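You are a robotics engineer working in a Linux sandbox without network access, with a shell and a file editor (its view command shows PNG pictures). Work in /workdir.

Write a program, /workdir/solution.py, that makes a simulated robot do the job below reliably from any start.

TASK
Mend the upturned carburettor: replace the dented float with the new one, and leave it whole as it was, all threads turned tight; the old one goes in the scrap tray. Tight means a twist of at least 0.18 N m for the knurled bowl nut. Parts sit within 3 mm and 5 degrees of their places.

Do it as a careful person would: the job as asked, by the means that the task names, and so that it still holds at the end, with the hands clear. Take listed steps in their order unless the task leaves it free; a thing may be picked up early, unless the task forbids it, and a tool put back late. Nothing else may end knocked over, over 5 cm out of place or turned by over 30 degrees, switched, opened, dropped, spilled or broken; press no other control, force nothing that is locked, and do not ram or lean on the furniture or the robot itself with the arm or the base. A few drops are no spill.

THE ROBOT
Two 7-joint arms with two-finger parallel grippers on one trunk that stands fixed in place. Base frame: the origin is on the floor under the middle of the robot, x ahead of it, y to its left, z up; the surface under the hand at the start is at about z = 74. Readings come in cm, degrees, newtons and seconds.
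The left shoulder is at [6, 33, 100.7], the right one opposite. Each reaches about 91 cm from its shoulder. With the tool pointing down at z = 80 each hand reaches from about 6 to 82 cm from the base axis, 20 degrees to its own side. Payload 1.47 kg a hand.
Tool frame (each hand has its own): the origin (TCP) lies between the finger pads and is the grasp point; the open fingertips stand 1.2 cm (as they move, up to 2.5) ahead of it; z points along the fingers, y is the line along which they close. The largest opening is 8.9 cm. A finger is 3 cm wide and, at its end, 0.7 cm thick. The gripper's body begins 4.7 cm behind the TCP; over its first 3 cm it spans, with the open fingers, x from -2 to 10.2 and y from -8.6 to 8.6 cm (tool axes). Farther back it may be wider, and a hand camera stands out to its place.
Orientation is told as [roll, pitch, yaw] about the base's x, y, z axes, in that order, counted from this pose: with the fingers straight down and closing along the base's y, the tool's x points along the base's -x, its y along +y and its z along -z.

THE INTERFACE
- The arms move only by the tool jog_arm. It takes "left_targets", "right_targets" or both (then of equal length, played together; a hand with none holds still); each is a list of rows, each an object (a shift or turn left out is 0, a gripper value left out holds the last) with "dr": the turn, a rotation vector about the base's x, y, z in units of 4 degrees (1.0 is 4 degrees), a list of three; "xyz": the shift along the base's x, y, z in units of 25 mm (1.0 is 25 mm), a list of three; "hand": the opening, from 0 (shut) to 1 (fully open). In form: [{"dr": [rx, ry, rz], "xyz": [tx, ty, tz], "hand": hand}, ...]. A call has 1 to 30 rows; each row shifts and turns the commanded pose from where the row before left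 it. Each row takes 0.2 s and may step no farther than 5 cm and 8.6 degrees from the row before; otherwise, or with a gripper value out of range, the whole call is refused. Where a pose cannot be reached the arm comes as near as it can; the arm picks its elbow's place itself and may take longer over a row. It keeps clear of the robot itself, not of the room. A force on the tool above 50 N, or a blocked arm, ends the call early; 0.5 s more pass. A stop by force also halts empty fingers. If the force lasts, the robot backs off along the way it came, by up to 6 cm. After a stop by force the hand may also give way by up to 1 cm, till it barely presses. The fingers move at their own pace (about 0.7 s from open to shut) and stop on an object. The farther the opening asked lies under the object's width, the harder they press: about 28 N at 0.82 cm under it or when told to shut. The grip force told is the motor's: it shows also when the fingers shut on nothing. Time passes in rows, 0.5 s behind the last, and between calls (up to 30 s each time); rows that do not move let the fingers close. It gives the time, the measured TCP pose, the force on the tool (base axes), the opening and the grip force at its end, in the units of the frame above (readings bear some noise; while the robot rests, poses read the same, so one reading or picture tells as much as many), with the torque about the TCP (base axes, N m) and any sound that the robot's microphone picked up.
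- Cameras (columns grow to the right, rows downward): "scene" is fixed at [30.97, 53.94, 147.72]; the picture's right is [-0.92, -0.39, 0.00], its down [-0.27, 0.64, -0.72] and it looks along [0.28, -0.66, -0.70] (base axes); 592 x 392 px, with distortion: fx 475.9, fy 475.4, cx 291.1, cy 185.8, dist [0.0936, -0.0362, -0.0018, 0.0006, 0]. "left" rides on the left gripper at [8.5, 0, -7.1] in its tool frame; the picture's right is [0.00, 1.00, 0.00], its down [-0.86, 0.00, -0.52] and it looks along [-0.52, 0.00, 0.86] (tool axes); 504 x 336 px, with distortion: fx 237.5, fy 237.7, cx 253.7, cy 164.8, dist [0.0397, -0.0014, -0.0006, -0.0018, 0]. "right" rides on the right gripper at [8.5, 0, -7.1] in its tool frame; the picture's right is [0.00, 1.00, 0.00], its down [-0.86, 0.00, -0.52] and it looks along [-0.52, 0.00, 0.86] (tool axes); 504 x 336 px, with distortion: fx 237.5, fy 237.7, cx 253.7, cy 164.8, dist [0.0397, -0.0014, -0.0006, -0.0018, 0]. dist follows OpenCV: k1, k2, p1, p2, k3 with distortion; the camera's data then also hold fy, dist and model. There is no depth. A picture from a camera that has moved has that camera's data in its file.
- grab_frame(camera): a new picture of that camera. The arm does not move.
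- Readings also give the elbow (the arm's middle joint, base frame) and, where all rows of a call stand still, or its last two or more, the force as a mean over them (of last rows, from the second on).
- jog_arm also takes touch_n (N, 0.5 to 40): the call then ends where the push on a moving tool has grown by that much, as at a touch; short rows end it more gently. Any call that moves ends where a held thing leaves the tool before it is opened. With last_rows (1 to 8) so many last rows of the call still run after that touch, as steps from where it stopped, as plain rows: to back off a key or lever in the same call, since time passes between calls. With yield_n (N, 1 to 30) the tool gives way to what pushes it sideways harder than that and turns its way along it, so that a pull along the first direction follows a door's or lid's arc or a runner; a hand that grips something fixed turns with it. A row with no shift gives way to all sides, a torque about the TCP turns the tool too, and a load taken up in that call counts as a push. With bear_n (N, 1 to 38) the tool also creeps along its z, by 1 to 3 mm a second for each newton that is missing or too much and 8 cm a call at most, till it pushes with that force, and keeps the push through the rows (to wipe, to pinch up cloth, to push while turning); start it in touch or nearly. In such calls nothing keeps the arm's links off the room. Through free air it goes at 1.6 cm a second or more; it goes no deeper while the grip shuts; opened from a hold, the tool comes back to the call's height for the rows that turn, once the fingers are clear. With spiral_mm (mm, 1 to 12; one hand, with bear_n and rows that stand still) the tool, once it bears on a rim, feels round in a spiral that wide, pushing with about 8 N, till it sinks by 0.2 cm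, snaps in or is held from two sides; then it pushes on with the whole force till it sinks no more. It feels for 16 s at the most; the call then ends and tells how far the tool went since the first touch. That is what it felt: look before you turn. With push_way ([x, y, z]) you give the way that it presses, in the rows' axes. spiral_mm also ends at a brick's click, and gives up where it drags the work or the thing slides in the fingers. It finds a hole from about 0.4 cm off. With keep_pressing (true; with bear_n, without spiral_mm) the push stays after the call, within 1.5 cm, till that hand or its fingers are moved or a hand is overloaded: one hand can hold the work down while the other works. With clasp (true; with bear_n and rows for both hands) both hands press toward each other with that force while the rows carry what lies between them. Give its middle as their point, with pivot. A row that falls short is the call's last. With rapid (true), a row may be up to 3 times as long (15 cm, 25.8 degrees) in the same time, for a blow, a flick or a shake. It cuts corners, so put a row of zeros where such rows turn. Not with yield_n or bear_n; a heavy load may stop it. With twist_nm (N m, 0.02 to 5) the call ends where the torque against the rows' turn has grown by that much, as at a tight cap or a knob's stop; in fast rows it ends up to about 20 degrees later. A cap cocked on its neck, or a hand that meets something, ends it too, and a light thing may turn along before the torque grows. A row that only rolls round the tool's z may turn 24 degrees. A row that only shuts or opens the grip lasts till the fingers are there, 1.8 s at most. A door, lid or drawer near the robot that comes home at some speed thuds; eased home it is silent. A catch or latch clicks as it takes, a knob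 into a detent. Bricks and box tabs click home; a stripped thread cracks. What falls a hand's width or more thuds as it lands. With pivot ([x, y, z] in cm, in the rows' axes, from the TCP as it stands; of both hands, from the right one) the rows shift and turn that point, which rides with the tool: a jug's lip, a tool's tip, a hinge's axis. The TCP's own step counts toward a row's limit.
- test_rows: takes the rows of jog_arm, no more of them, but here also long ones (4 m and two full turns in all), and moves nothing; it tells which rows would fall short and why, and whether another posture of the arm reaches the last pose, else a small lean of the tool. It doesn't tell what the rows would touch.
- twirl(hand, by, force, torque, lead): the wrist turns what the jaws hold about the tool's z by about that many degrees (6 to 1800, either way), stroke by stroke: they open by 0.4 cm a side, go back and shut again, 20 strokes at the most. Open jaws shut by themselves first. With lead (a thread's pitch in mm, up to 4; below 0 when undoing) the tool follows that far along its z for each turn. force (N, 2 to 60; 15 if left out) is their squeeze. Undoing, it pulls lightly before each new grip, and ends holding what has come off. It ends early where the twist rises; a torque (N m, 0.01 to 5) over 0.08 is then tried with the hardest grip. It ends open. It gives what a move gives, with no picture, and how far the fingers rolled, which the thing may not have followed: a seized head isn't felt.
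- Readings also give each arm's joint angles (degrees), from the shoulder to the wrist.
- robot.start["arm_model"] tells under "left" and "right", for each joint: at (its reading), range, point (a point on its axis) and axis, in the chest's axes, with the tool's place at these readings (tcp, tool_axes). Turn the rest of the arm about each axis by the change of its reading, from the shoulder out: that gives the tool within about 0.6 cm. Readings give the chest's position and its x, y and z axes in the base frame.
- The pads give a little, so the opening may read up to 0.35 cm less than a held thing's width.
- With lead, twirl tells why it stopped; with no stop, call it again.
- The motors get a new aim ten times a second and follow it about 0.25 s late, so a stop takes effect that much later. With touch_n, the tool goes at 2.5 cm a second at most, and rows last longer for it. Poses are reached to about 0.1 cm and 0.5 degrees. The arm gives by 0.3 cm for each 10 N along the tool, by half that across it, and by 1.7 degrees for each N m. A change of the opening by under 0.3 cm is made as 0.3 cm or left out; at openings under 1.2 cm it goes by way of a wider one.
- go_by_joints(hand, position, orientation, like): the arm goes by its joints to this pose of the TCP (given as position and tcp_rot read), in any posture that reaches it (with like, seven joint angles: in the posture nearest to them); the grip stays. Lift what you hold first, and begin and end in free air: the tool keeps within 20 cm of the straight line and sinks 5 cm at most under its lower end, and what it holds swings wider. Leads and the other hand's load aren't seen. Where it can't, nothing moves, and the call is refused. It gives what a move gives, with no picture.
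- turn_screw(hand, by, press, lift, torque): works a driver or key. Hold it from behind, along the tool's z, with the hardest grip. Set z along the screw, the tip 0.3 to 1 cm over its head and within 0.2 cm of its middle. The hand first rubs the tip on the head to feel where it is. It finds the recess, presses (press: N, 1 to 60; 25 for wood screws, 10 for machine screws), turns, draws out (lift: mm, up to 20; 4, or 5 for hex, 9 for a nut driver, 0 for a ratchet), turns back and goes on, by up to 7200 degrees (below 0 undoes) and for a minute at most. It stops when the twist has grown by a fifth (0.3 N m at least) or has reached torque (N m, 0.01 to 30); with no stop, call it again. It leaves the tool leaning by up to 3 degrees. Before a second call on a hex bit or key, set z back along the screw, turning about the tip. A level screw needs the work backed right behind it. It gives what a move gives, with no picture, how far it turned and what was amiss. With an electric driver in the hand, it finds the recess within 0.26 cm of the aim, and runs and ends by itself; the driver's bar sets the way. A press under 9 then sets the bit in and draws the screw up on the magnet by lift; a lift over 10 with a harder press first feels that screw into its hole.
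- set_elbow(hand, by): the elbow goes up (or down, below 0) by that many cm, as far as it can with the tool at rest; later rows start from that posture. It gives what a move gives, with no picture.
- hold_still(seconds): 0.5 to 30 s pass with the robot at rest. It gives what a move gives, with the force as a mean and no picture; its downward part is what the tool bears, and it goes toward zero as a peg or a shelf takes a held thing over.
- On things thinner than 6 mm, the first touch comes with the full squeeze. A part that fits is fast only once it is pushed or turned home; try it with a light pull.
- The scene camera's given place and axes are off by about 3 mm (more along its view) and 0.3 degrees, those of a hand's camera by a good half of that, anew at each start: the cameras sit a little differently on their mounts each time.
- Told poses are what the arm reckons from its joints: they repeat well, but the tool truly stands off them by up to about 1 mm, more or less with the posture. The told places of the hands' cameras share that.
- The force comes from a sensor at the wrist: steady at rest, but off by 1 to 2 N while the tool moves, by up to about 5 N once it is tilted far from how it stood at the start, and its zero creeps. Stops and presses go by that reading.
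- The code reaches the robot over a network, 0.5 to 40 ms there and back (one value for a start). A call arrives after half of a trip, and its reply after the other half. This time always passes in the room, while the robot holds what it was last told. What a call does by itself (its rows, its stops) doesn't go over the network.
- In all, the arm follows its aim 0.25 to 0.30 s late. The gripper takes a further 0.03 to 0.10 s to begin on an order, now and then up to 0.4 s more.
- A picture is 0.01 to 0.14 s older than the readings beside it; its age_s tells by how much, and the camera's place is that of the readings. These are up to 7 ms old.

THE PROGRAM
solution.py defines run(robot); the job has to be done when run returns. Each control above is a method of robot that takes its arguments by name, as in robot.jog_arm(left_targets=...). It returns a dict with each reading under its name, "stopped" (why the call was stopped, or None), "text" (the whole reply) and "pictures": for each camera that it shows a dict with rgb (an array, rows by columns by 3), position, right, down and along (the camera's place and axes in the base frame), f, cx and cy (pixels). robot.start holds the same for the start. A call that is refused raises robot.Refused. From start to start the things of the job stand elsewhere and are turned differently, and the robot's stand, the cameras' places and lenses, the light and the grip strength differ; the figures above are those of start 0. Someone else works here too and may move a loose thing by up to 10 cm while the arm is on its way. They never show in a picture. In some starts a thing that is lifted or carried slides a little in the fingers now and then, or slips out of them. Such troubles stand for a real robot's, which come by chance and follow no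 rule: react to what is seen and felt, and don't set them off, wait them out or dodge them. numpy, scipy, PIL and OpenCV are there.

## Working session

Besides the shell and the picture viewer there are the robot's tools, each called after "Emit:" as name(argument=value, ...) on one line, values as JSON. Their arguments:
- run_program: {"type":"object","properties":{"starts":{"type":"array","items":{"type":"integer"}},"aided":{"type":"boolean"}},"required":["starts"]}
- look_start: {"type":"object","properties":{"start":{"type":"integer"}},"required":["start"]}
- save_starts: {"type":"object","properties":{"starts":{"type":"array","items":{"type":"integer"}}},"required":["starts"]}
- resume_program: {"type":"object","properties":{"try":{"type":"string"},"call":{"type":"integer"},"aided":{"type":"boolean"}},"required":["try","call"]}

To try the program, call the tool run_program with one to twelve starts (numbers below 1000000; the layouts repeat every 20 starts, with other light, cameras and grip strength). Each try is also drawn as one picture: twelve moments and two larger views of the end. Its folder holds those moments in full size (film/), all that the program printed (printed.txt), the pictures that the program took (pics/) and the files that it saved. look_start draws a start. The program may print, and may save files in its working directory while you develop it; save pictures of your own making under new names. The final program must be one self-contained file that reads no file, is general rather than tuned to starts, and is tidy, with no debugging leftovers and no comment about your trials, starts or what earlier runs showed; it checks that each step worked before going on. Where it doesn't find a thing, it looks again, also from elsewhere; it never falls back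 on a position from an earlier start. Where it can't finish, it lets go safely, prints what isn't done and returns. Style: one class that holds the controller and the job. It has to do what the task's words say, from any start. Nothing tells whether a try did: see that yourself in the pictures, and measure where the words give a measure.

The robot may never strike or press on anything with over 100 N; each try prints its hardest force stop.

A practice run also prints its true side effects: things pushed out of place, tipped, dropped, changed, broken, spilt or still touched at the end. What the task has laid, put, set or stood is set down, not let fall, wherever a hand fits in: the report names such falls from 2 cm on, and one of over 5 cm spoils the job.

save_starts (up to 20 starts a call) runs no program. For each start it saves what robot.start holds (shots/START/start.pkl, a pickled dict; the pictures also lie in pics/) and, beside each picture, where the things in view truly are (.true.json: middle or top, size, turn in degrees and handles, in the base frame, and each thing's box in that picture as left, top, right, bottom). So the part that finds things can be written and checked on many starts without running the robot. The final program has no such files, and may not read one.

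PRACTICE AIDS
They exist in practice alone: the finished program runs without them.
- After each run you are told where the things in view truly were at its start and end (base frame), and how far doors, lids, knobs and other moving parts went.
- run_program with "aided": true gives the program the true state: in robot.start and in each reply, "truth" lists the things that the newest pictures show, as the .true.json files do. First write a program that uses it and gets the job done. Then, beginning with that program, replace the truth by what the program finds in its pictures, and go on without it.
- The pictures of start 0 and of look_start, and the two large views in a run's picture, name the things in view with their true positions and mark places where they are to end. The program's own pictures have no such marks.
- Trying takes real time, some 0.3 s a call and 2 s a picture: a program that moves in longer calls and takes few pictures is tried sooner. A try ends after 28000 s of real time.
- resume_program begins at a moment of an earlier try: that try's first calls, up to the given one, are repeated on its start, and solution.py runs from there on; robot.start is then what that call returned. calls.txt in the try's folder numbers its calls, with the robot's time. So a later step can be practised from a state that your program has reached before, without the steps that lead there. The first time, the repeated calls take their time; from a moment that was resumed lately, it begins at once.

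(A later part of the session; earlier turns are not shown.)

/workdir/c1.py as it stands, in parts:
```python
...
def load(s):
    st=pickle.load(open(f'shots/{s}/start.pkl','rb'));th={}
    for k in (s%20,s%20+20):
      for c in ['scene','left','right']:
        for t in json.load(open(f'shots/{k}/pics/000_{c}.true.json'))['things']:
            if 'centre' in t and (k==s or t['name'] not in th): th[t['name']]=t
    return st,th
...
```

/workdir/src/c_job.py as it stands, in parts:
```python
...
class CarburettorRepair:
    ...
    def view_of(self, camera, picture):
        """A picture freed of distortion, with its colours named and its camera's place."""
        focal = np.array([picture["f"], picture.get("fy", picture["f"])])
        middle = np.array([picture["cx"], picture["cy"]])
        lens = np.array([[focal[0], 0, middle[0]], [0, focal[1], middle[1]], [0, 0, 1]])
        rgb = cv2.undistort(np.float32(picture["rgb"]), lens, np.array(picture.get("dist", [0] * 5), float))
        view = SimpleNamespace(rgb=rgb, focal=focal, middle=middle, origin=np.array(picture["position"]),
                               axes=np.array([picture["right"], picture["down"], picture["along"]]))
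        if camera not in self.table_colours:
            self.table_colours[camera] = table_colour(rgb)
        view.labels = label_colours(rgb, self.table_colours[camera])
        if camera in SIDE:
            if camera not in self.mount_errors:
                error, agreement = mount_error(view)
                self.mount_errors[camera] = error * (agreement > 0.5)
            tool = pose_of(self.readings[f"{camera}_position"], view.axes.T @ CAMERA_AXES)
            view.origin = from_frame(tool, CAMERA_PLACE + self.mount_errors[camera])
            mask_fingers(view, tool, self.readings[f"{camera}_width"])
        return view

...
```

Emit:
run_program(starts=[140,141,142,143,144,145,146,147,148,149,150,151])

```text
start 140: the program ran to its end; ended at 475 s after 264 calls; force stops 0; side effects: none; picture: runs/027_start140/film.png
truly, at the start (base frame, cm): upturned carburettor middle [57.0, -5.1, 82.2], turned -113.0 degrees; new float middle [63.0, -19.1, 76.9], turned -48.0 degrees; float bowl middle [57.0, -5.1, 85.8], turned -113.0 degrees; knurled bowl nut middle [57.0, -5.1, 88.3], turned -113.0 degrees; scrap tray top [53.8, 14.4, 76.2], turned -84.0 degrees; scrap tray middle [53.8, 14.4, 77.1], turned -84.0 degrees; carburettor board middle [56.2, -2.3, 74.9], turned -84.0 degrees
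truly, at the end (base frame, cm): upturned carburettor middle [57.0, -5.1, 82.2], turned -113.0 degrees; new float middle [57.1, -5.0, 85.5], turned -48.0 degrees; float bowl middle [57.0, -5.0, 85.8], turned -115.0 degrees; knurled bowl nut middle [57.0, -5.1, 88.3], turned 115.0 degrees; dented float middle [53.9, 14.4, 77.3], turned -111.0 degrees; scrap tray top [53.8, 14.4, 76.2], turned -84.0 degrees; scrap tray middle [53.8, 14.4, 77.1], turned -84.0 degrees
The carburettor is mended.

start 141: the program ran to its end; ended at 570 s after 299 calls; force stops 0; side effects: none; picture: runs/027_start141/film.png
truly, at the start (base frame, cm): upturned carburettor middle [60.9, -11.8, 82.2], turned -76.0 degrees; new float middle [64.5, 0.5, 76.9], turned -16.0 degrees; float bowl middle [60.9, -11.8, 85.8], turned -76.0 degrees; knurled bowl nut middle [60.9, -11.8, 88.3], turned -76.0 degrees; scrap tray top [59.4, 10.8, 76.2], turned -86.0 degrees; scrap tray middle [59.4, 10.8, 77.1], turned -86.0 degrees; carburettor board middle [61.1, -5.9, 74.9], turned -86.0 degrees
truly, at the end (base frame, cm): upturned carburettor middle [60.9, -11.8, 82.2], turned -76.0 degrees; float bowl middle [61.0, -11.8, 85.8], turned -76.0 degrees; knurled bowl nut middle [60.9, -11.8, 88.3], turned 147.0 degrees; dented float middle [59.4, 10.8, 77.3], turned -76.0 degrees; scrap tray top [59.4, 10.8, 76.2], turned -86.0 degrees
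The carburettor is mended.

start 142: the program ran to its end; ended at 492 s after 268 calls; force stops 0; side effects: none; picture: runs/027_start142/film.png
truly, at the start (base frame, cm): upturned carburettor middle [57.5, 2.3, 82.2], turned -97.0 degrees; new float middle [62.9, -14.0, 76.9], turned 42.0 degrees; float bowl middle [57.5, 2.3, 85.8], turned -97.0 degrees; knurled bowl nut middle [57.5, 2.3, 88.3], turned -97.0 degrees; scrap tray top [59.7, 16.8, 76.2], turned -94.0 degrees; carburettor board middle [59.1, 0.0, 74.9], turned -94.0 degrees; scrap tray middle [59.7, 16.8, 77.1], turned -94.0 degrees
truly, at the end (base frame, cm): upturned carburettor middle [57.5, 2.3, 82.2], turned -97.0 degrees; float bowl middle [57.6, 2.3, 85.8], turned -98.0 degrees; knurled bowl nut middle [57.5, 2.3, 88.3], turned 122.0 degrees; dented float middle [59.8, 16.8, 77.3], turned -103.0 degrees; scrap tray top [59.7, 16.8, 76.2], turned -94.0 degrees
The carburettor is mended.

start 143: the program ran to its end; ended at 495 s after 264 calls; force stops 0; side effects: none; picture: runs/027_start143/film.png
truly, at the start (base frame, cm): upturned carburettor middle [60.6, -3.6, 82.2], turned -94.0 degrees; new float middle [72.1, -23.3, 76.9], turned -70.0 degrees; float bowl middle [60.6, -3.6, 85.8], turned -94.0 degrees; knurled bowl nut middle [60.6, -3.6, 88.3], turned -94.0 degrees; scrap tray top [57.8, 14.6, 76.2], turned -82.0 degrees; scrap tray middle [57.8, 14.6, 77.1], turned -82.0 degrees; carburettor board middle [60.6, -2.0, 74.9], turned -82.0 degrees
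truly, at the end (base frame, cm): upturned carburettor middle [60.6, -3.6, 82.2], turned -94.0 degrees; float bowl middle [60.7, -3.6, 85.8], turned -98.0 degrees; knurled bowl nut middle [60.6, -3.6, 88.3], turned 127.0 degrees; dented float middle [57.9, 14.5, 77.3], turned -100.0 degrees; scrap tray top [57.8, 14.6, 76.2], turned -82.0 degrees
The carburettor is mended.

start 144: the program ran to its end; ended at 520 s after 286 calls; force stops 0; side effects: none; picture: runs/027_start144/film.png
truly, at the start (base frame, cm): upturned carburettor middle [52.9, -6.5, 82.2], turned -88.0 degrees; new float middle [51.1, -29.6, 76.0], turned 41.0 degrees; float bowl middle [52.9, -6.5, 85.8], turned -88.0 degrees; knurled bowl nut middle [52.9, -6.5, 88.3], turned -88.0 degrees; scrap tray top [53.1, 12.8, 76.2], turned -90.0 degrees; scrap tray middle [53.1, 12.8, 77.1], turned -90.0 degrees; carburettor board middle [53.5, -4.0, 74.9], turned -90.0 degrees; yellow duster middle [60.9, -59.3, 76.2], its own corners [[66.8, -57.0, 74.5], [71.5, -63.4, 75.7], [55.9, -53.4, 78.3], [60.5, -50.3, 74.1]], 20% lying open
truly, at the end (base frame, cm): upturned carburettor middle [52.9, -6.5, 82.2], turned -88.0 degrees; new float middle [52.9, -6.6, 85.5], turned 52.0 degrees; float bowl middle [52.9, -6.6, 85.8], turned -88.0 degrees; knurled bowl nut middle [52.9, -6.5, 88.3], turned 121.0 degrees; dented float middle [53.1, 12.7, 77.3], turned -94.0 degrees; scrap tray top [53.1, 12.8, 76.2], turned -90.0 degrees; scrap tray middle [53.1, 12.8, 77.1], turned -90.0 degrees
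The carburettor is mended.

start 145: the program ran to its end; ended at 550 s after 295 calls; force stops 0; side effects: none; picture: runs/027_start145/film.png
truly, at the start (base frame, cm): upturned carburettor middle [53.1, 0.7, 82.2], turned -108.0 degrees; new float middle [55.5, -19.0, 76.1], turned -75.0 degrees; float bowl middle [53.1, 0.7, 85.8], turned -108.0 degrees; knurled bowl nut middle [53.1, 0.7, 88.3], turned -108.0 degrees; scrap tray top [54.6, 23.2, 76.2], turned -93.0 degrees; scrap tray middle [54.6, 23.2, 77.1], turned -93.0 degrees; carburettor board middle [54.1, 6.4, 74.9], turned -93.0 degrees
truly, at the end (base frame, cm): upturned carburettor middle [53.1, 0.7, 82.2], turned -108.0 degrees; float bowl middle [53.1, 0.7, 85.8], turned -111.0 degrees; knurled bowl nut middle [53.1, 0.7, 88.3], turned 94.0 degrees; dented float middle [54.6, 23.2, 77.3], turned -106.0 degrees; scrap tray top [54.6, 23.2, 76.2], turned -93.0 degrees; scrap tray middle [54.6, 23.2, 77.1], turned -93.0 degrees
The carburettor is mended.

start 146: the program ran to its end; ended at 507 s after 266 calls; force stops 0; side effects: none; picture: runs/027_start146/film.png
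truly, at the start (base frame, cm): upturned carburettor middle [49.9, -2.7, 82.2], turned -100.0 degrees; new float middle [52.6, -23.4, 76.9], turned -156.0 degrees; float bowl middle [49.9, -2.7, 85.8], turned -100.0 degrees; knurled bowl nut middle [49.9, -2.7, 88.3], turned -100.0 degrees; scrap tray top [54.4, 16.7, 76.2], turned -102.0 degrees; carburettor board middle [51.5, 0.1, 74.9], turned -102.0 degrees; scrap tray middle [54.4, 16.7, 77.1], turned -102.0 degrees
truly, at the end (base frame, cm): upturned carburettor middle [49.9, -2.8, 82.2], turned -100.0 degrees; dented float middle [54.5, 16.6, 77.3], turned -100.0 degrees; scrap tray top [54.4, 16.6, 76.2], turned -102.0 degrees; scrap tray middle [54.4, 16.6, 77.1], turned -102.0 degrees
The carburettor is mended.

start 147: the program ran to its end; ended at 510 s after 285 calls; force stops 0; side effects: none; picture: runs/027_start147/film.png
truly, at the start (base frame, cm): upturned carburettor middle [57.5, 0.0, 82.2], turned -81.0 degrees; new float middle [59.2, -15.1, 76.9], turned -90.0 degrees; float bowl middle [57.5, 0.0, 85.8], turned -81.0 degrees; knurled bowl nut middle [57.5, 0.0, 88.3], turned -81.0 degrees; scrap tray top [55.9, 20.2, 76.2], turned -90.0 degrees; scrap tray middle [55.9, 20.2, 77.1], turned -90.0 degrees; carburettor board middle [56.3, 3.4, 74.9], turned -90.0 degrees
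truly, at the end (base frame, cm): upturned carburettor middle [57.5, -0.1, 82.2], turned -81.0 degrees; float bowl middle [57.5, -0.1, 85.8], turned -92.0 degrees; knurled bowl nut middle [57.5, -0.1, 88.3], turned 124.0 degrees; dented float middle [56.0, 20.1, 77.3], turned -82.0 degrees; scrap tray top [55.9, 20.2, 76.2], turned -90.0 degrees; yellow duster middle [60.9, -49.3, 76.2], its own corners [[66.8, -47.0, 74.5], [71.5, -53.4, 75.7], [55.9, -43.4, 78.3], [60.4, -40.3, 74.1]], 20% lying open; scrap tray middle [55.9, 20.2, 77.1], turned -90.0 degrees
Trying to screw the nut on tight: the nut slipped out of the fingers
The carburettor is mended.

start 148: the program ran to its end; ended at 587 s after 311 calls; force stops 0; side effects: none; picture: runs/027_start148/film.png
truly, at the start (base frame, cm): upturned carburettor middle [62.5, 1.0, 82.2], turned -98.0 degrees; new float middle [70.7, -25.0, 76.1], turned 61.0 degrees; float bowl middle [62.5, 1.0, 85.8], turned -98.0 degrees; knurled bowl nut middle [62.5, 1.0, 88.3], turned -98.0 degrees; scrap tray top [61.6, 17.3, 76.2], turned -95.0 degrees
truly, at the end (base frame, cm): upturned carburettor middle [62.5, 1.1, 82.2], turned -98.0 degrees; float bowl middle [62.6, 1.1, 85.8], turned -93.0 degrees; knurled bowl nut middle [62.5, 1.1, 88.3], turned 90.0 degrees; dented float middle [61.7, 17.3, 77.3], turned -104.0 degrees; scrap tray top [61.6, 17.3, 76.2], turned -95.0 degrees
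The carburettor is mended.

start 149: the program ran to its end; ended at 572 s after 315 calls; force stops 0; side effects: none; picture: runs/027_start149/film.png
truly, at the start (base frame, cm): upturned carburettor middle [62.2, 4.9, 82.2], turned -98.0 degrees; new float middle [66.0, -21.4, 76.9], turned -56.0 degrees; float bowl middle [62.2, 4.9, 85.8], turned -98.0 degrees; knurled bowl nut middle [62.2, 4.9, 88.3], turned -98.0 degrees; scrap tray top [62.9, 19.3, 76.2], turned -97.0 degrees; carburettor board middle [61.4, 2.5, 74.9], turned -97.0 degrees
truly, at the end (base frame, cm): upturned carburettor middle [62.2, 5.0, 82.2], turned -98.0 degrees; float bowl middle [62.1, 5.0, 85.8], turned -97.0 degrees; knurled bowl nut middle [62.2, 5.0, 88.3], turned 122.0 degrees; dented float middle [62.9, 19.3, 77.3], turned -105.0 degrees; scrap tray top [62.8, 19.3, 76.2], turned -97.0 degrees
Trying to fit the new float: the new float slipped out of the fingers
The carburettor is mended.

start 150: the program ran to its end; ended at 564 s after 297 calls; force stops 0; side effects: none; picture: runs/027_start150/film.png
truly, at the start (base frame, cm): upturned carburettor middle [58.0, -3.3, 82.2], turned -80.0 degrees; new float middle [62.5, -25.8, 76.1], turned 4.0 degrees; float bowl middle [58.0, -3.3, 85.8], turned -80.0 degrees; knurled bowl nut middle [58.0, -3.3, 88.3], turned -80.0 degrees; scrap tray top [57.6, 16.8, 76.2], turned -95.0 degrees; scrap tray middle [57.6, 16.8, 77.1], turned -95.0 degrees
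truly, at the end (base frame, cm): upturned carburettor middle [58.1, -3.2, 82.2], turned -80.0 degrees; float bowl middle [58.2, -3.2, 85.8], turned -65.0 degrees; knurled bowl nut middle [58.1, -3.2, 88.3], turned 127.0 degrees; dented float middle [57.9, 16.9, 77.3], turned -82.0 degrees; scrap tray top [57.7, 16.8, 76.2], turned -95.0 degrees; yellow duster middle [60.9, -54.3, 76.2], its own corners [[66.8, -52.0, 74.5], [71.5, -58.4, 75.7], [55.9, -48.5, 78.3], [60.4, -45.3, 74.1]], 20% lying open; scrap tray middle [57.7, 16.8, 77.1], turned -95.0 degrees
Trying to take the bowl off: the bowl slipped out of the fingers
The carburettor is mended.

start 151: the program ran to its end; ended at 548 s after 298 calls; force stops 0; side effects: none; picture: runs/027_start151/film.png
truly, at the start (base frame, cm): upturned carburettor middle [52.7, -7.3, 82.2], turned -97.0 degrees; new float middle [66.0, -24.2, 76.1], turned -148.0 degrees; float bowl middle [52.7, -7.3, 85.8], turned -97.0 degrees; knurled bowl nut middle [52.7, -7.3, 88.3], turned -97.0 degrees; scrap tray top [57.6, 8.5, 76.2], turned 88.0 degrees; scrap tray middle [57.6, 8.5, 77.1], turned 88.0 degrees; carburettor board middle [54.9, -0.2, 74.9], turned -90.0 degrees
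truly, at the end (base frame, cm): upturned carburettor middle [52.7, -7.4, 82.2], turned -97.0 degrees; new float middle [52.7, -7.4, 85.5], turned -165.0 degrees; float bowl middle [52.7, -7.4, 85.8], turned -99.0 degrees; knurled bowl nut middle [52.7, -7.4, 88.3], turned 118.0 degrees; dented float middle [57.7, 8.4, 77.3], turned -87.0 degrees; scrap tray top [57.6, 8.5, 76.2], turned 88.0 degrees; yellow duster middle [60.9, -54.3, 76.2], its own corners [[66.8, -52.0, 74.5], [71.5, -58.4, 75.7], [55.9, -48.5, 78.3], [60.4, -45.3, 74.1]], 20% lying open
The carburettor is mended.
```

View /workdir/runs/027_start146/film.png

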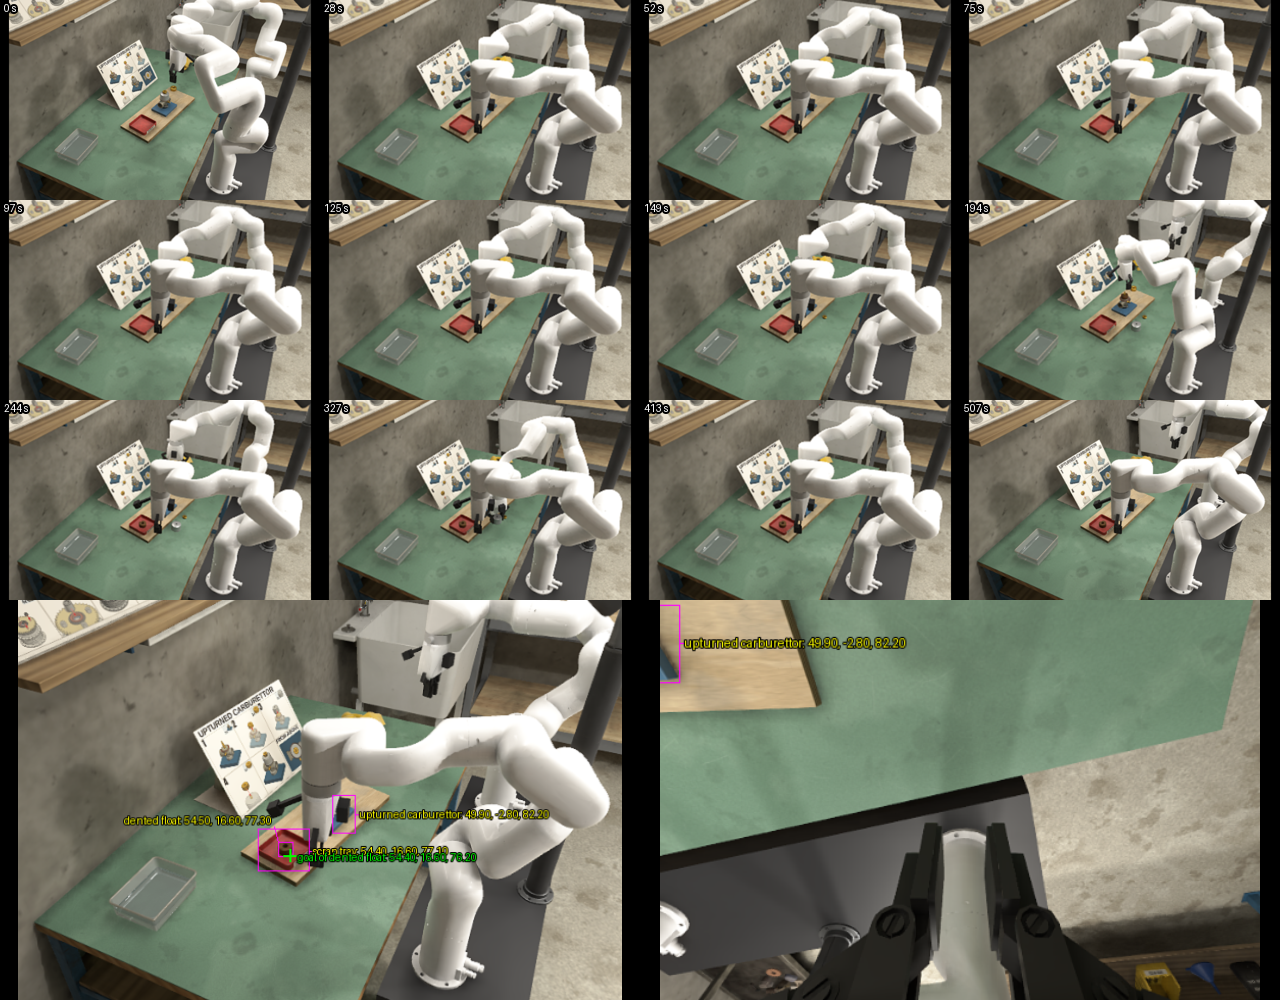

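```bash
cd /workdir; md5sum solution.py solution_027.py; python - <<'EOF'
import cv2,glob,numpy as np
fs=sorted(glob.glob('/workdir/runs/027_start146/pics/*.png'))[-2:]
print(fs)
cv2.imwrite('/workdir/v/a.png',np.hstack([cv2.resize(cv2.imread(f),None,fx=1.6,fy=1.6) for f in fs]))
EOF
```

```text
5eca12cd207649ff645c8b895b71fd0f  solution.py
5eca12cd207649ff645c8b895b71fd0f  solution_027.py
['/workdir/runs/027_start146/pics/304_left.png', '/workdir/runs/027_start146/pics/306_left.png']
```

View /workdir/v/a.png

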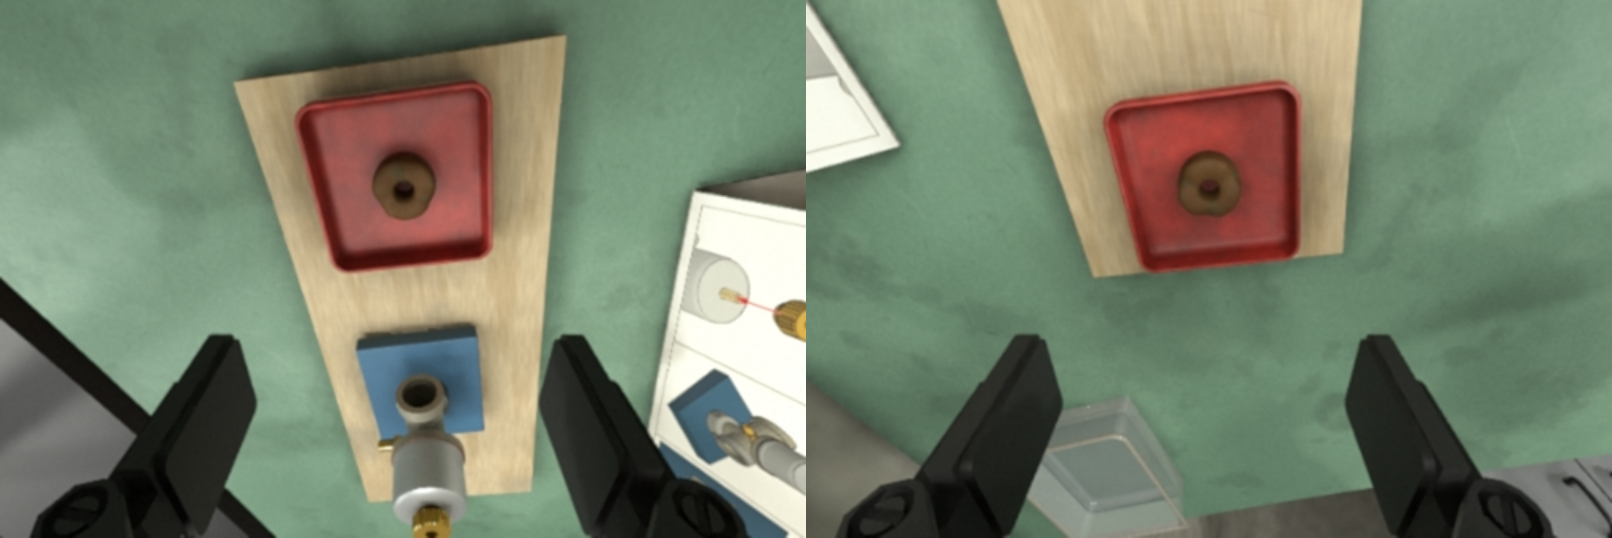

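Emit:
run_program(starts=[152,153,154,155,156,157,158,159,4463,71208,305011,918274])

```text
start 152: the program ran to its end; ended at 480 s after 269 calls; force stops 0; side effects: none; picture: runs/028_start152/film.png
truly, at the start (base frame, cm): upturned carburettor middle [54.3, -12.6, 82.2], turned -82.0 degrees; new float middle [60.2, -25.4, 76.9], turned -86.0 degrees; float bowl middle [54.3, -12.6, 85.8], turned -82.0 degrees; knurled bowl nut middle [54.3, -12.6, 88.3], turned -82.0 degrees; scrap tray top [54.3, 9.6, 76.2], turned -86.0 degrees; scrap tray middle [54.3, 9.6, 77.1], turned -86.0 degrees
truly, at the end (base frame, cm): upturned carburettor middle [54.3, -12.6, 82.2], turned -82.0 degrees; new float middle [54.3, -12.6, 85.5], turned -86.0 degrees; float bowl middle [54.3, -12.5, 85.8], turned -80.0 degrees; knurled bowl nut middle [54.3, -12.6, 88.3], turned 139.0 degrees; dented float middle [54.4, 9.5, 77.3], turned -84.0 degrees; scrap tray top [54.3, 9.6, 76.2], turned -86.0 degrees
The carburettor is mended.

start 153: the program ran to its end; ended at 480 s after 264 calls; force stops 0; side effects: none; picture: runs/028_start153/film.png
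truly, at the start (base frame, cm): upturned carburettor middle [55.1, -4.6, 82.2], turned -72.0 degrees; new float middle [61.6, -15.6, 76.9], turned -141.0 degrees; float bowl middle [55.1, -4.6, 85.8], turned -72.0 degrees; knurled bowl nut middle [55.1, -4.6, 88.3], turned -72.0 degrees; scrap tray top [50.5, 15.4, 76.2], turned -79.0 degrees; scrap tray middle [50.5, 15.4, 77.1], turned -79.0 degrees; carburettor board middle [54.3, -1.0, 74.9], turned -79.0 degrees
truly, at the end (base frame, cm): upturned carburettor middle [55.2, -4.6, 82.2], turned -72.0 degrees; new float middle [55.1, -4.6, 85.5], turned -142.0 degrees; float bowl middle [55.2, -4.6, 85.8], turned -71.0 degrees; knurled bowl nut middle [55.2, -4.6, 88.3], turned 146.0 degrees; dented float middle [50.6, 15.5, 77.3], turned -75.0 degrees; scrap tray top [50.5, 15.4, 76.2], turned -79.0 degrees; scrap tray middle [50.5, 15.4, 77.1], turned -79.0 degrees; yellow duster middle [60.9, -54.3, 76.2], its own corners [[66.8, -52.0, 74.5], [71.5, -58.4, 75.7], [55.9, -48.5, 78.3], [60.4, -45.3, 74.1]], 20% lying open
The carburettor is mended.

start 154: the program ran to its end; ended at 567 s after 309 calls; force stops 0; side effects: none; picture: runs/028_start154/film.png
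truly, at the start (base frame, cm): upturned carburettor middle [66.9, 3.2, 82.2], turned -99.0 degrees; new float middle [66.8, -20.2, 76.1], turned 21.0 degrees; float bowl middle [66.9, 3.2, 85.8], turned -99.0 degrees; knurled bowl nut middle [66.9, 3.2, 88.3], turned -99.0 degrees; scrap tray top [64.6, 22.0, 76.2], turned -90.0 degrees; scrap tray middle [64.6, 22.0, 77.1], turned -90.0 degrees; carburettor board middle [65.1, 5.2, 74.9], turned -90.0 degrees
truly, at the end (base frame, cm): upturned carburettor middle [66.9, 3.2, 82.2], turned -99.0 degrees; float bowl middle [66.9, 3.2, 85.8], turned -98.0 degrees; knurled bowl nut middle [66.9, 3.2, 88.3], turned 130.0 degrees; dented float middle [64.7, 22.0, 77.3], turned -104.0 degrees; scrap tray top [64.6, 22.1, 76.2], turned -90.0 degrees
Trying to screw the nut on tight: the nut is no longer where it was seen
The carburettor is mended.

start 155: the program ran to its end; ended at 654 s after 357 calls; force stops 0; side effects: none; picture: runs/028_start155/film.png
truly, at the start (base frame, cm): upturned carburettor middle [55.6, 14.8, 82.2], turned -101.0 degrees; new float middle [64.8, -13.0, 76.0], turned 144.0 degrees; float bowl middle [55.6, 14.8, 85.8], turned -101.0 degrees; knurled bowl nut middle [55.6, 14.8, 88.3], turned -101.0 degrees; scrap tray top [54.8, 29.0, 76.2], turned -89.0 degrees; scrap tray middle [54.8, 29.0, 77.1], turned -89.0 degrees
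truly, at the end (base frame, cm): upturned carburettor middle [55.6, 14.7, 82.2], turned -101.0 degrees; float bowl middle [55.6, 14.8, 85.8], turned -104.0 degrees; knurled bowl nut middle [55.6, 14.7, 88.3], turned -54.0 degrees; dented float middle [54.8, 29.0, 77.3], turned -105.0 degrees; scrap tray top [54.8, 29.0, 76.2], turned -89.0 degrees; scrap tray middle [54.8, 29.0, 77.1], turned -89.0 degrees
Trying to take the nut off: the nut slipped out of the fingers
The carburettor is mended.

start 156: the program ran to its end; ended at 476 s after 257 calls; force stops 0; side effects: none; picture: runs/028_start156/film.png
truly, at the start (base frame, cm): upturned carburettor middle [55.6, -7.5, 82.2], turned -80.0 degrees; new float middle [59.4, -25.2, 76.9], turned -87.0 degrees; float bowl middle [55.6, -7.5, 85.8], turned -80.0 degrees; knurled bowl nut middle [55.6, -7.5, 88.3], turned -80.0 degrees; scrap tray top [53.7, 9.8, 76.2], turned -87.0 degrees; scrap tray middle [53.7, 9.8, 77.1], turned -87.0 degrees; carburettor board middle [55.3, -6.9, 74.9], turned -87.0 degrees
truly, at the end (base frame, cm): upturned carburettor middle [55.7, -7.5, 82.2], turned -80.0 degrees; new float middle [55.8, -7.6, 85.5], turned -86.0 degrees; float bowl middle [55.7, -7.5, 85.8], turned -79.0 degrees; knurled bowl nut middle [55.7, -7.5, 88.3], turned 104.0 degrees; scrap tray top [53.8, 9.9, 76.2], turned -87.0 degrees
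The carburettor is mended.

start 157: the program ran to its end; ended at 632 s after 328 calls; force stops 0; side effects: none; picture: runs/028_start157/film.png
truly, at the start (base frame, cm): upturned carburettor middle [61.6, 1.7, 82.2], turned -94.0 degrees; new float middle [66.4, -19.7, 76.0], turned -38.0 degrees; float bowl middle [61.6, 1.7, 85.8], turned -94.0 degrees; knurled bowl nut middle [61.6, 1.7, 88.3], turned -94.0 degrees; scrap tray top [60.6, 22.5, 76.2], turned -90.0 degrees
truly, at the end (base frame, cm): upturned carburettor middle [61.6, 1.7, 82.2], turned -95.0 degrees; float bowl middle [61.6, 1.7, 85.8], turned -105.0 degrees; knurled bowl nut middle [61.6, 1.7, 88.3], turned 118.0 degrees; dented float middle [60.6, 22.6, 77.3], turned -96.0 degrees; scrap tray top [60.6, 22.6, 76.2], turned -90.0 degrees; scrap tray middle [60.6, 22.6, 77.1], turned -90.0 degrees
Trying to take the nut off: the nut slipped out of the fingers
The carburettor is mended.

start 158: the program ran to its end; ended at 561 s after 300 calls; force stops 0; side effects: none; picture: runs/028_start158/film.png
truly, at the start (base frame, cm): upturned carburettor middle [57.3, 2.3, 82.2], turned -93.0 degrees; new float middle [62.8, -23.1, 76.1], turned 114.0 degrees; float bowl middle [57.3, 2.3, 85.8], turned -93.0 degrees; knurled bowl nut middle [57.3, 2.3, 88.3], turned -93.0 degrees; scrap tray top [54.5, 18.7, 76.2], turned -88.0 degrees; scrap tray middle [54.5, 18.7, 77.1], turned -88.0 degrees; carburettor board middle [55.7, 2.0, 74.9], turned -88.0 degrees
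truly, at the end (base frame, cm): upturned carburettor middle [57.4, 2.3, 82.2], turned -93.0 degrees; float bowl middle [57.4, 2.3, 85.8], turned -89.0 degrees; knurled bowl nut middle [57.4, 2.3, 88.3], turned 102.0 degrees; dented float middle [54.7, 18.7, 77.3], turned -98.0 degrees; scrap tray top [54.6, 18.7, 76.2], turned -88.0 degrees; scrap tray middle [54.6, 18.7, 77.1], turned -88.0 degrees; yellow duster middle [60.9, -54.3, 76.2], its own corners [[66.8, -52.0, 74.5], [71.5, -58.4, 75.7], [55.9, -48.4, 78.3], [60.4, -45.3, 74.1]], 20% lying open
The carburettor is mended.

start 159: the program ran to its end; ended at 530 s after 290 calls; force stops 0; side effects: none; picture: runs/028_start159/film.png
truly, at the start (base frame, cm): upturned carburettor middle [58.6, -9.3, 82.2], turned -106.0 degrees; new float middle [62.4, -33.8, 76.9], turned 14.0 degrees; float bowl middle [58.6, -9.3, 85.8], turned -106.0 degrees; knurled bowl nut middle [58.6, -9.3, 88.3], turned -106.0 degrees; scrap tray top [57.1, 6.9, 76.2], turned -94.0 degrees; scrap tray middle [57.1, 6.9, 77.1], turned -94.0 degrees; carburettor board middle [56.6, -9.9, 74.9], turned -94.0 degrees
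truly, at the end (base frame, cm): upturned carburettor middle [58.6, -9.3, 82.2], turned -106.0 degrees; new float middle [58.6, -9.4, 85.5], turned 14.0 degrees; float bowl middle [58.6, -9.3, 85.8], turned -105.0 degrees; knurled bowl nut middle [58.6, -9.3, 88.3], turned 80.0 degrees; dented float middle [57.2, 6.9, 77.3], turned -113.0 degrees; scrap tray top [57.1, 6.9, 76.2], turned -94.0 degrees
Trying to screw the nut on tight: the nut is no longer where it was seen
The carburettor is mended.

start 4463: the program ran to its end; ended at 513 s after 269 calls; force stops 0; side effects: none; picture: runs/028_start4463/film.png
truly, at the start (base frame, cm): upturned carburettor middle [60.6, -3.6, 82.2], turned -94.0 degrees; new float middle [72.1, -23.3, 76.9], turned -70.0 degrees; float bowl middle [60.6, -3.6, 85.8], turned -94.0 degrees; knurled bowl nut middle [60.6, -3.6, 88.3], turned -94.0 degrees; scrap tray top [57.8, 14.6, 76.2], turned -82.0 degrees; scrap tray middle [57.8, 14.6, 77.1], turned -82.0 degrees; carburettor board middle [60.6, -2.0, 74.9], turned -82.0 degrees
truly, at the end (base frame, cm): upturned carburettor middle [60.6, -3.6, 82.2], turned -94.0 degrees; float bowl middle [60.7, -3.6, 85.8], turned -99.0 degrees; knurled bowl nut middle [60.6, -3.6, 88.3], turned 127.0 degrees; dented float middle [57.9, 14.6, 77.3], turned -99.0 degrees; scrap tray top [57.8, 14.6, 76.2], turned -82.0 degrees
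The carburettor is mended.

start 71208: the program ran to its end; ended at 545 s after 297 calls; force stops 0; side effects: none; picture: runs/028_start71208/film.png
truly, at the start (base frame, cm): upturned carburettor middle [62.5, 1.0, 82.2], turned -98.0 degrees; new float middle [70.7, -24.9, 76.1], turned 61.0 degrees; float bowl middle [62.5, 1.0, 85.8], turned -98.0 degrees; knurled bowl nut middle [62.5, 1.0, 88.3], turned -98.0 degrees; scrap tray top [61.6, 17.3, 76.2], turned -95.0 degrees; carburettor board middle [60.7, 0.5, 74.9], turned -95.0 degrees; scrap tray middle [61.6, 17.3, 77.1], turned -95.0 degrees
truly, at the end (base frame, cm): upturned carburettor middle [62.5, 1.0, 82.2], turned -98.0 degrees; float bowl middle [62.5, 1.0, 85.8], turned -99.0 degrees; knurled bowl nut middle [62.5, 1.0, 88.3], turned 98.0 degrees; dented float middle [61.7, 17.2, 77.3], turned -104.0 degrees; scrap tray top [61.6, 17.3, 76.2], turned -95.0 degrees
The carburettor is mended.

start 305011: the program ran to its end; ended at 536 s after 291 calls; force stops 0; side effects: none; picture: runs/028_start305011/film.png
truly, at the start (base frame, cm): upturned carburettor middle [52.7, -7.3, 82.2], turned -97.0 degrees; new float middle [66.0, -24.2, 76.1], turned -148.0 degrees; float bowl middle [52.7, -7.3, 85.8], turned -97.0 degrees; knurled bowl nut middle [52.7, -7.3, 88.3], turned -97.0 degrees; scrap tray top [57.6, 8.5, 76.2], turned 88.0 degrees; scrap tray middle [57.6, 8.5, 77.1], turned 88.0 degrees; carburettor board middle [54.9, -0.2, 74.9], turned -90.0 degrees
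truly, at the end (base frame, cm): upturned carburettor middle [52.7, -7.3, 82.2], turned -97.0 degrees; new float middle [52.7, -7.2, 85.5], turned -165.0 degrees; float bowl middle [52.7, -7.2, 85.8], turned -98.0 degrees; knurled bowl nut middle [52.7, -7.3, 88.3], turned 124.0 degrees; scrap tray top [57.6, 8.6, 76.2], turned 88.0 degrees; yellow duster middle [60.9, -54.3, 76.2], its own corners [[66.8, -52.0, 74.5], [71.5, -58.4, 75.7], [55.9, -48.5, 78.3], [60.4, -45.3, 74.1]], 20% lying open
The carburettor is mended.

start 918274: the program ran to its end; ended at 688 s after 381 calls; force stops 0; side effects: none; picture: runs/028_start918274/film.png
truly, at the start (base frame, cm): upturned carburettor middle [66.9, 3.2, 82.2], turned -99.0 degrees; new float middle [66.8, -20.1, 76.1], turned 21.0 degrees; float bowl middle [66.9, 3.2, 85.8], turned -99.0 degrees; knurled bowl nut middle [66.9, 3.2, 88.3], turned -99.0 degrees; scrap tray top [64.6, 22.1, 76.2], turned -90.0 degrees; carburettor board middle [65.1, 5.3, 74.9], turned -90.0 degrees
truly, at the end (base frame, cm): upturned carburettor middle [66.9, 3.2, 82.2], turned -99.0 degrees; float bowl middle [67.0, 3.2, 85.8], turned -104.0 degrees; knurled bowl nut middle [66.9, 3.2, 88.3], turned -118.0 degrees; dented float middle [64.7, 22.0, 77.3], turned -105.0 degrees; scrap tray top [64.6, 22.1, 76.2], turned -90.0 degrees
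Trying to take the bowl off: the bowl slipped out of the fingers
Trying to fit the new float: the new float slipped out of the fingers
Trying to screw the nut on tight: the nut slipped out of the fingers
Trying to screw the nut on tight: there is no room or reach to handle the nut
The carburettor is mended.
```

```bash
cd /workdir; cat > t14.py <<'EOF'
import cv2,glob,json,numpy as np
ST={0:(57.0,-5.1),1:(60.9,-11.8),2:(57.5,2.3),3:(60.6,-3.6),4:(52.9,-6.5),5:(53.1,.7),6:(49.9,-2.7),7:(57.5,0),8:(62.5,1),9:(62.2,4.9),10:(58,-3.3),11:(52.7,-7.3),12:(54.3,-12.6),13:(55.1,-4.6),14:(66.9,3.2),15:(55.6,14.8),16:(55.6,-7.5),17:(61.6,1.7),18:(57.3,2.3),19:(58.6,-9.3)}
f=sorted(glob.glob('runs/028_start155/pics/*.json'))[-1];print(open(f).read()[:600])
def crop(f,p,r,label):
    j=json.load(open(f[:-4]+'.json'));j=j.get('camera',j) if isinstance(j.get('camera'),dict) else j
    d=np.array([j['right'],j['down'],j['along']])@(np.array(p)-j['position'])
    if d[2]<1: return None
    u,v=d[:2]/d[2]*j['f']+[j['cx'],j['cy']];b=int(r*j['f']/d[2]);im=cv2.imread(f)
    if not(5<u<im.shape[1]-5 and 5<v<im.shape[0]-5): return None
    c=cv2.resize(cv2.getRectSubPix(im,(2*b,2*b),(float(u),float(v))),(250,250),interpolation=cv2.INTER_CUBIC)
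    cv2.putText(c,label,(3,16),0,.5,(255,255,255),1);return c,j
ims=[]
for run in sorted(glob.glob('runs/027_*')+glob.glob('runs/028_*')):
    s=int(run.split('start')[1]);st=ST[s%20];over=[]
    for f in sorted(glob.glob(run+'/pics/*.png')):
        if 'scene' in f: continue
        r=crop(f,[*st,85.5],4.5,f'{s} {f.split("/")[-1][:3]}')
        if r:
            j=r[1];A=np.array([j['right'],j['down'],j['along']]).T@np.array([[0,1,0],[-.8572,0,-.515],[-.515,0,.8572]])
            tcp=np.array(j['position'])-A@[8.5,0,-7.05]
            if np.linalg.norm(tcp[:2]-st)<1:
                c=r[0][95:155,95:155].astype(float);brass=np.mean((c[...,2]>1.7*c[...,0])&(c[...,1]>1.5*c[...,0]))
                over.append((brass,r[0]))
    k=[i for i in range(len(over)-3) if over[i][0]>.45]
    ims.append(over[k[-1]][1] if k else over[-5][1])
cv2.imwrite('v/a.png',np.vstack([np.hstack(ims[i:i+6]) for i in range(0,24,6)]))
ims=[]
for run,k in [('028_start156',-1),('028_start305011',-1),('027_start147',-3),('028_start155',-3),('028_start157',-3),('028_start918274',-3)]:
    im=cv2.imread(sorted(glob.glob(f'runs/{run}/pics/*.png'))[k]);im=cv2.resize(im,(504,336));cv2.putText(im,run,(3,16),0,.6,(255,255,255),1);ims.append(im)
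cv2.imwrite('v/b.png',np.vstack([np.hstack(ims[:3]),np.hstack(ims[3:])]))
EOF
python t14.py
```

```text
{"position": [55.56, 37.41, 101.58], "right": [0.9962, -0.0865, 0.0011], "down": [-0.0745, -0.8516, 0.5189], "along": [-0.0439, -0.517, -0.8548], "f": 237.5, "cx": 253.7, "cy": 164.8, "fy": 237.7, "dist": [0.0397, -0.0014, -0.0006, -0.0018, 0], "model": "radial", "age_s": 0.036}
```

View /workdir/v/a.png

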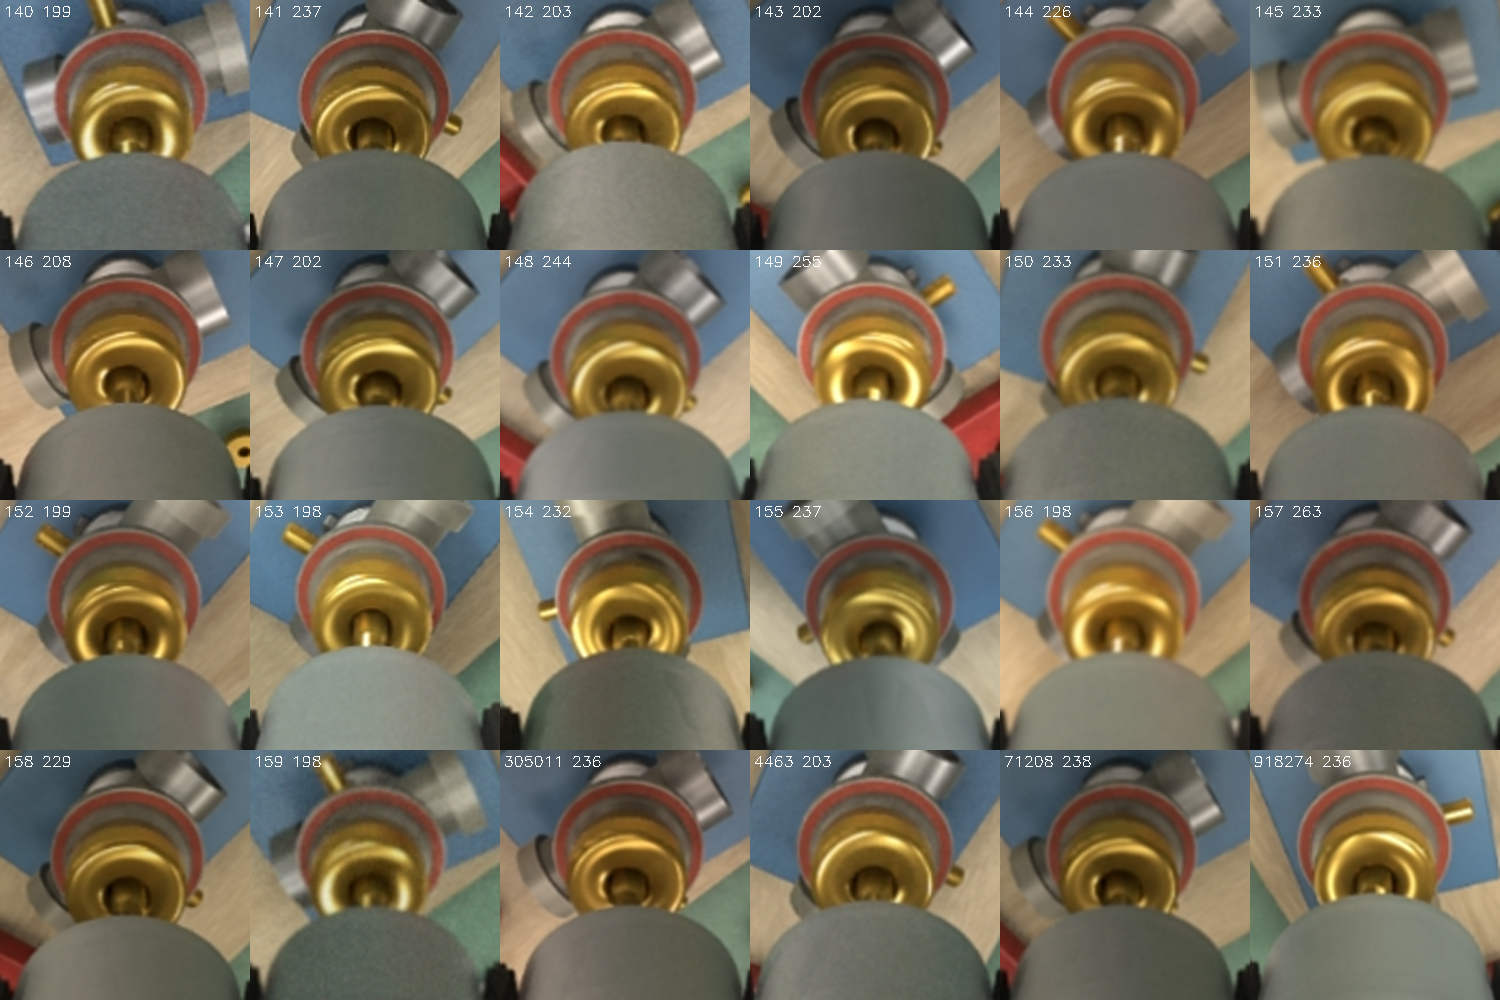

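View /workdir/v/b.png

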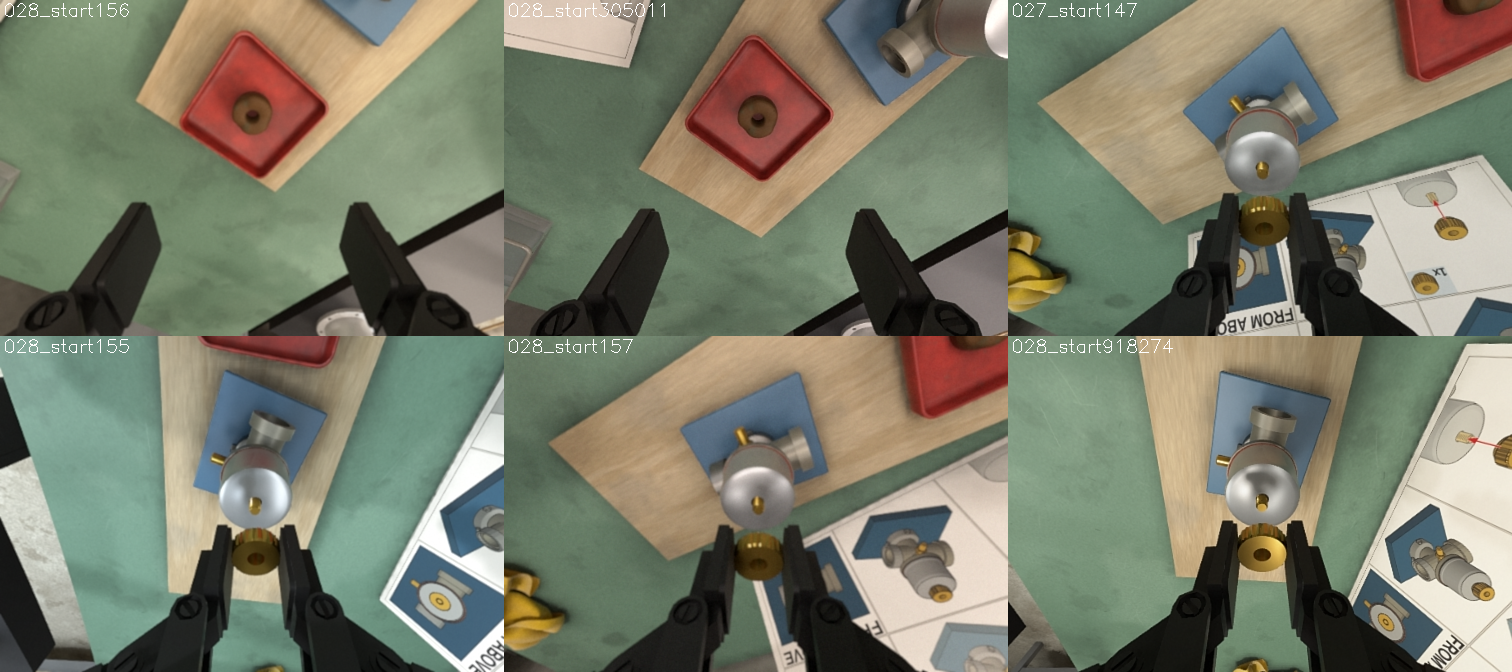

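```bash
cd /workdir; cmp solution.py solution_027.py && echo "same as the tested build"; grep -c '^class ' solution.py; grep -nE "truth|pickle|open\(|imread|np\.load" solution.py; cat runs/027_*/printed.txt runs/028_*/printed.txt | sed 's/^Trying to [^:]*: //' | sort | uniq -c; grep -l slipped runs/027_*/printed.txt runs/028_*/printed.txt | wc -l
```

```text
same as the tested build
1
     24 The carburettor is mended.
      2 the bowl slipped out of the fingers
      2 the new float slipped out of the fingers
      2 the nut is no longer where it was seen
      4 the nut slipped out of the fingers
      1 there is no room or reach to handle the nut
6
```

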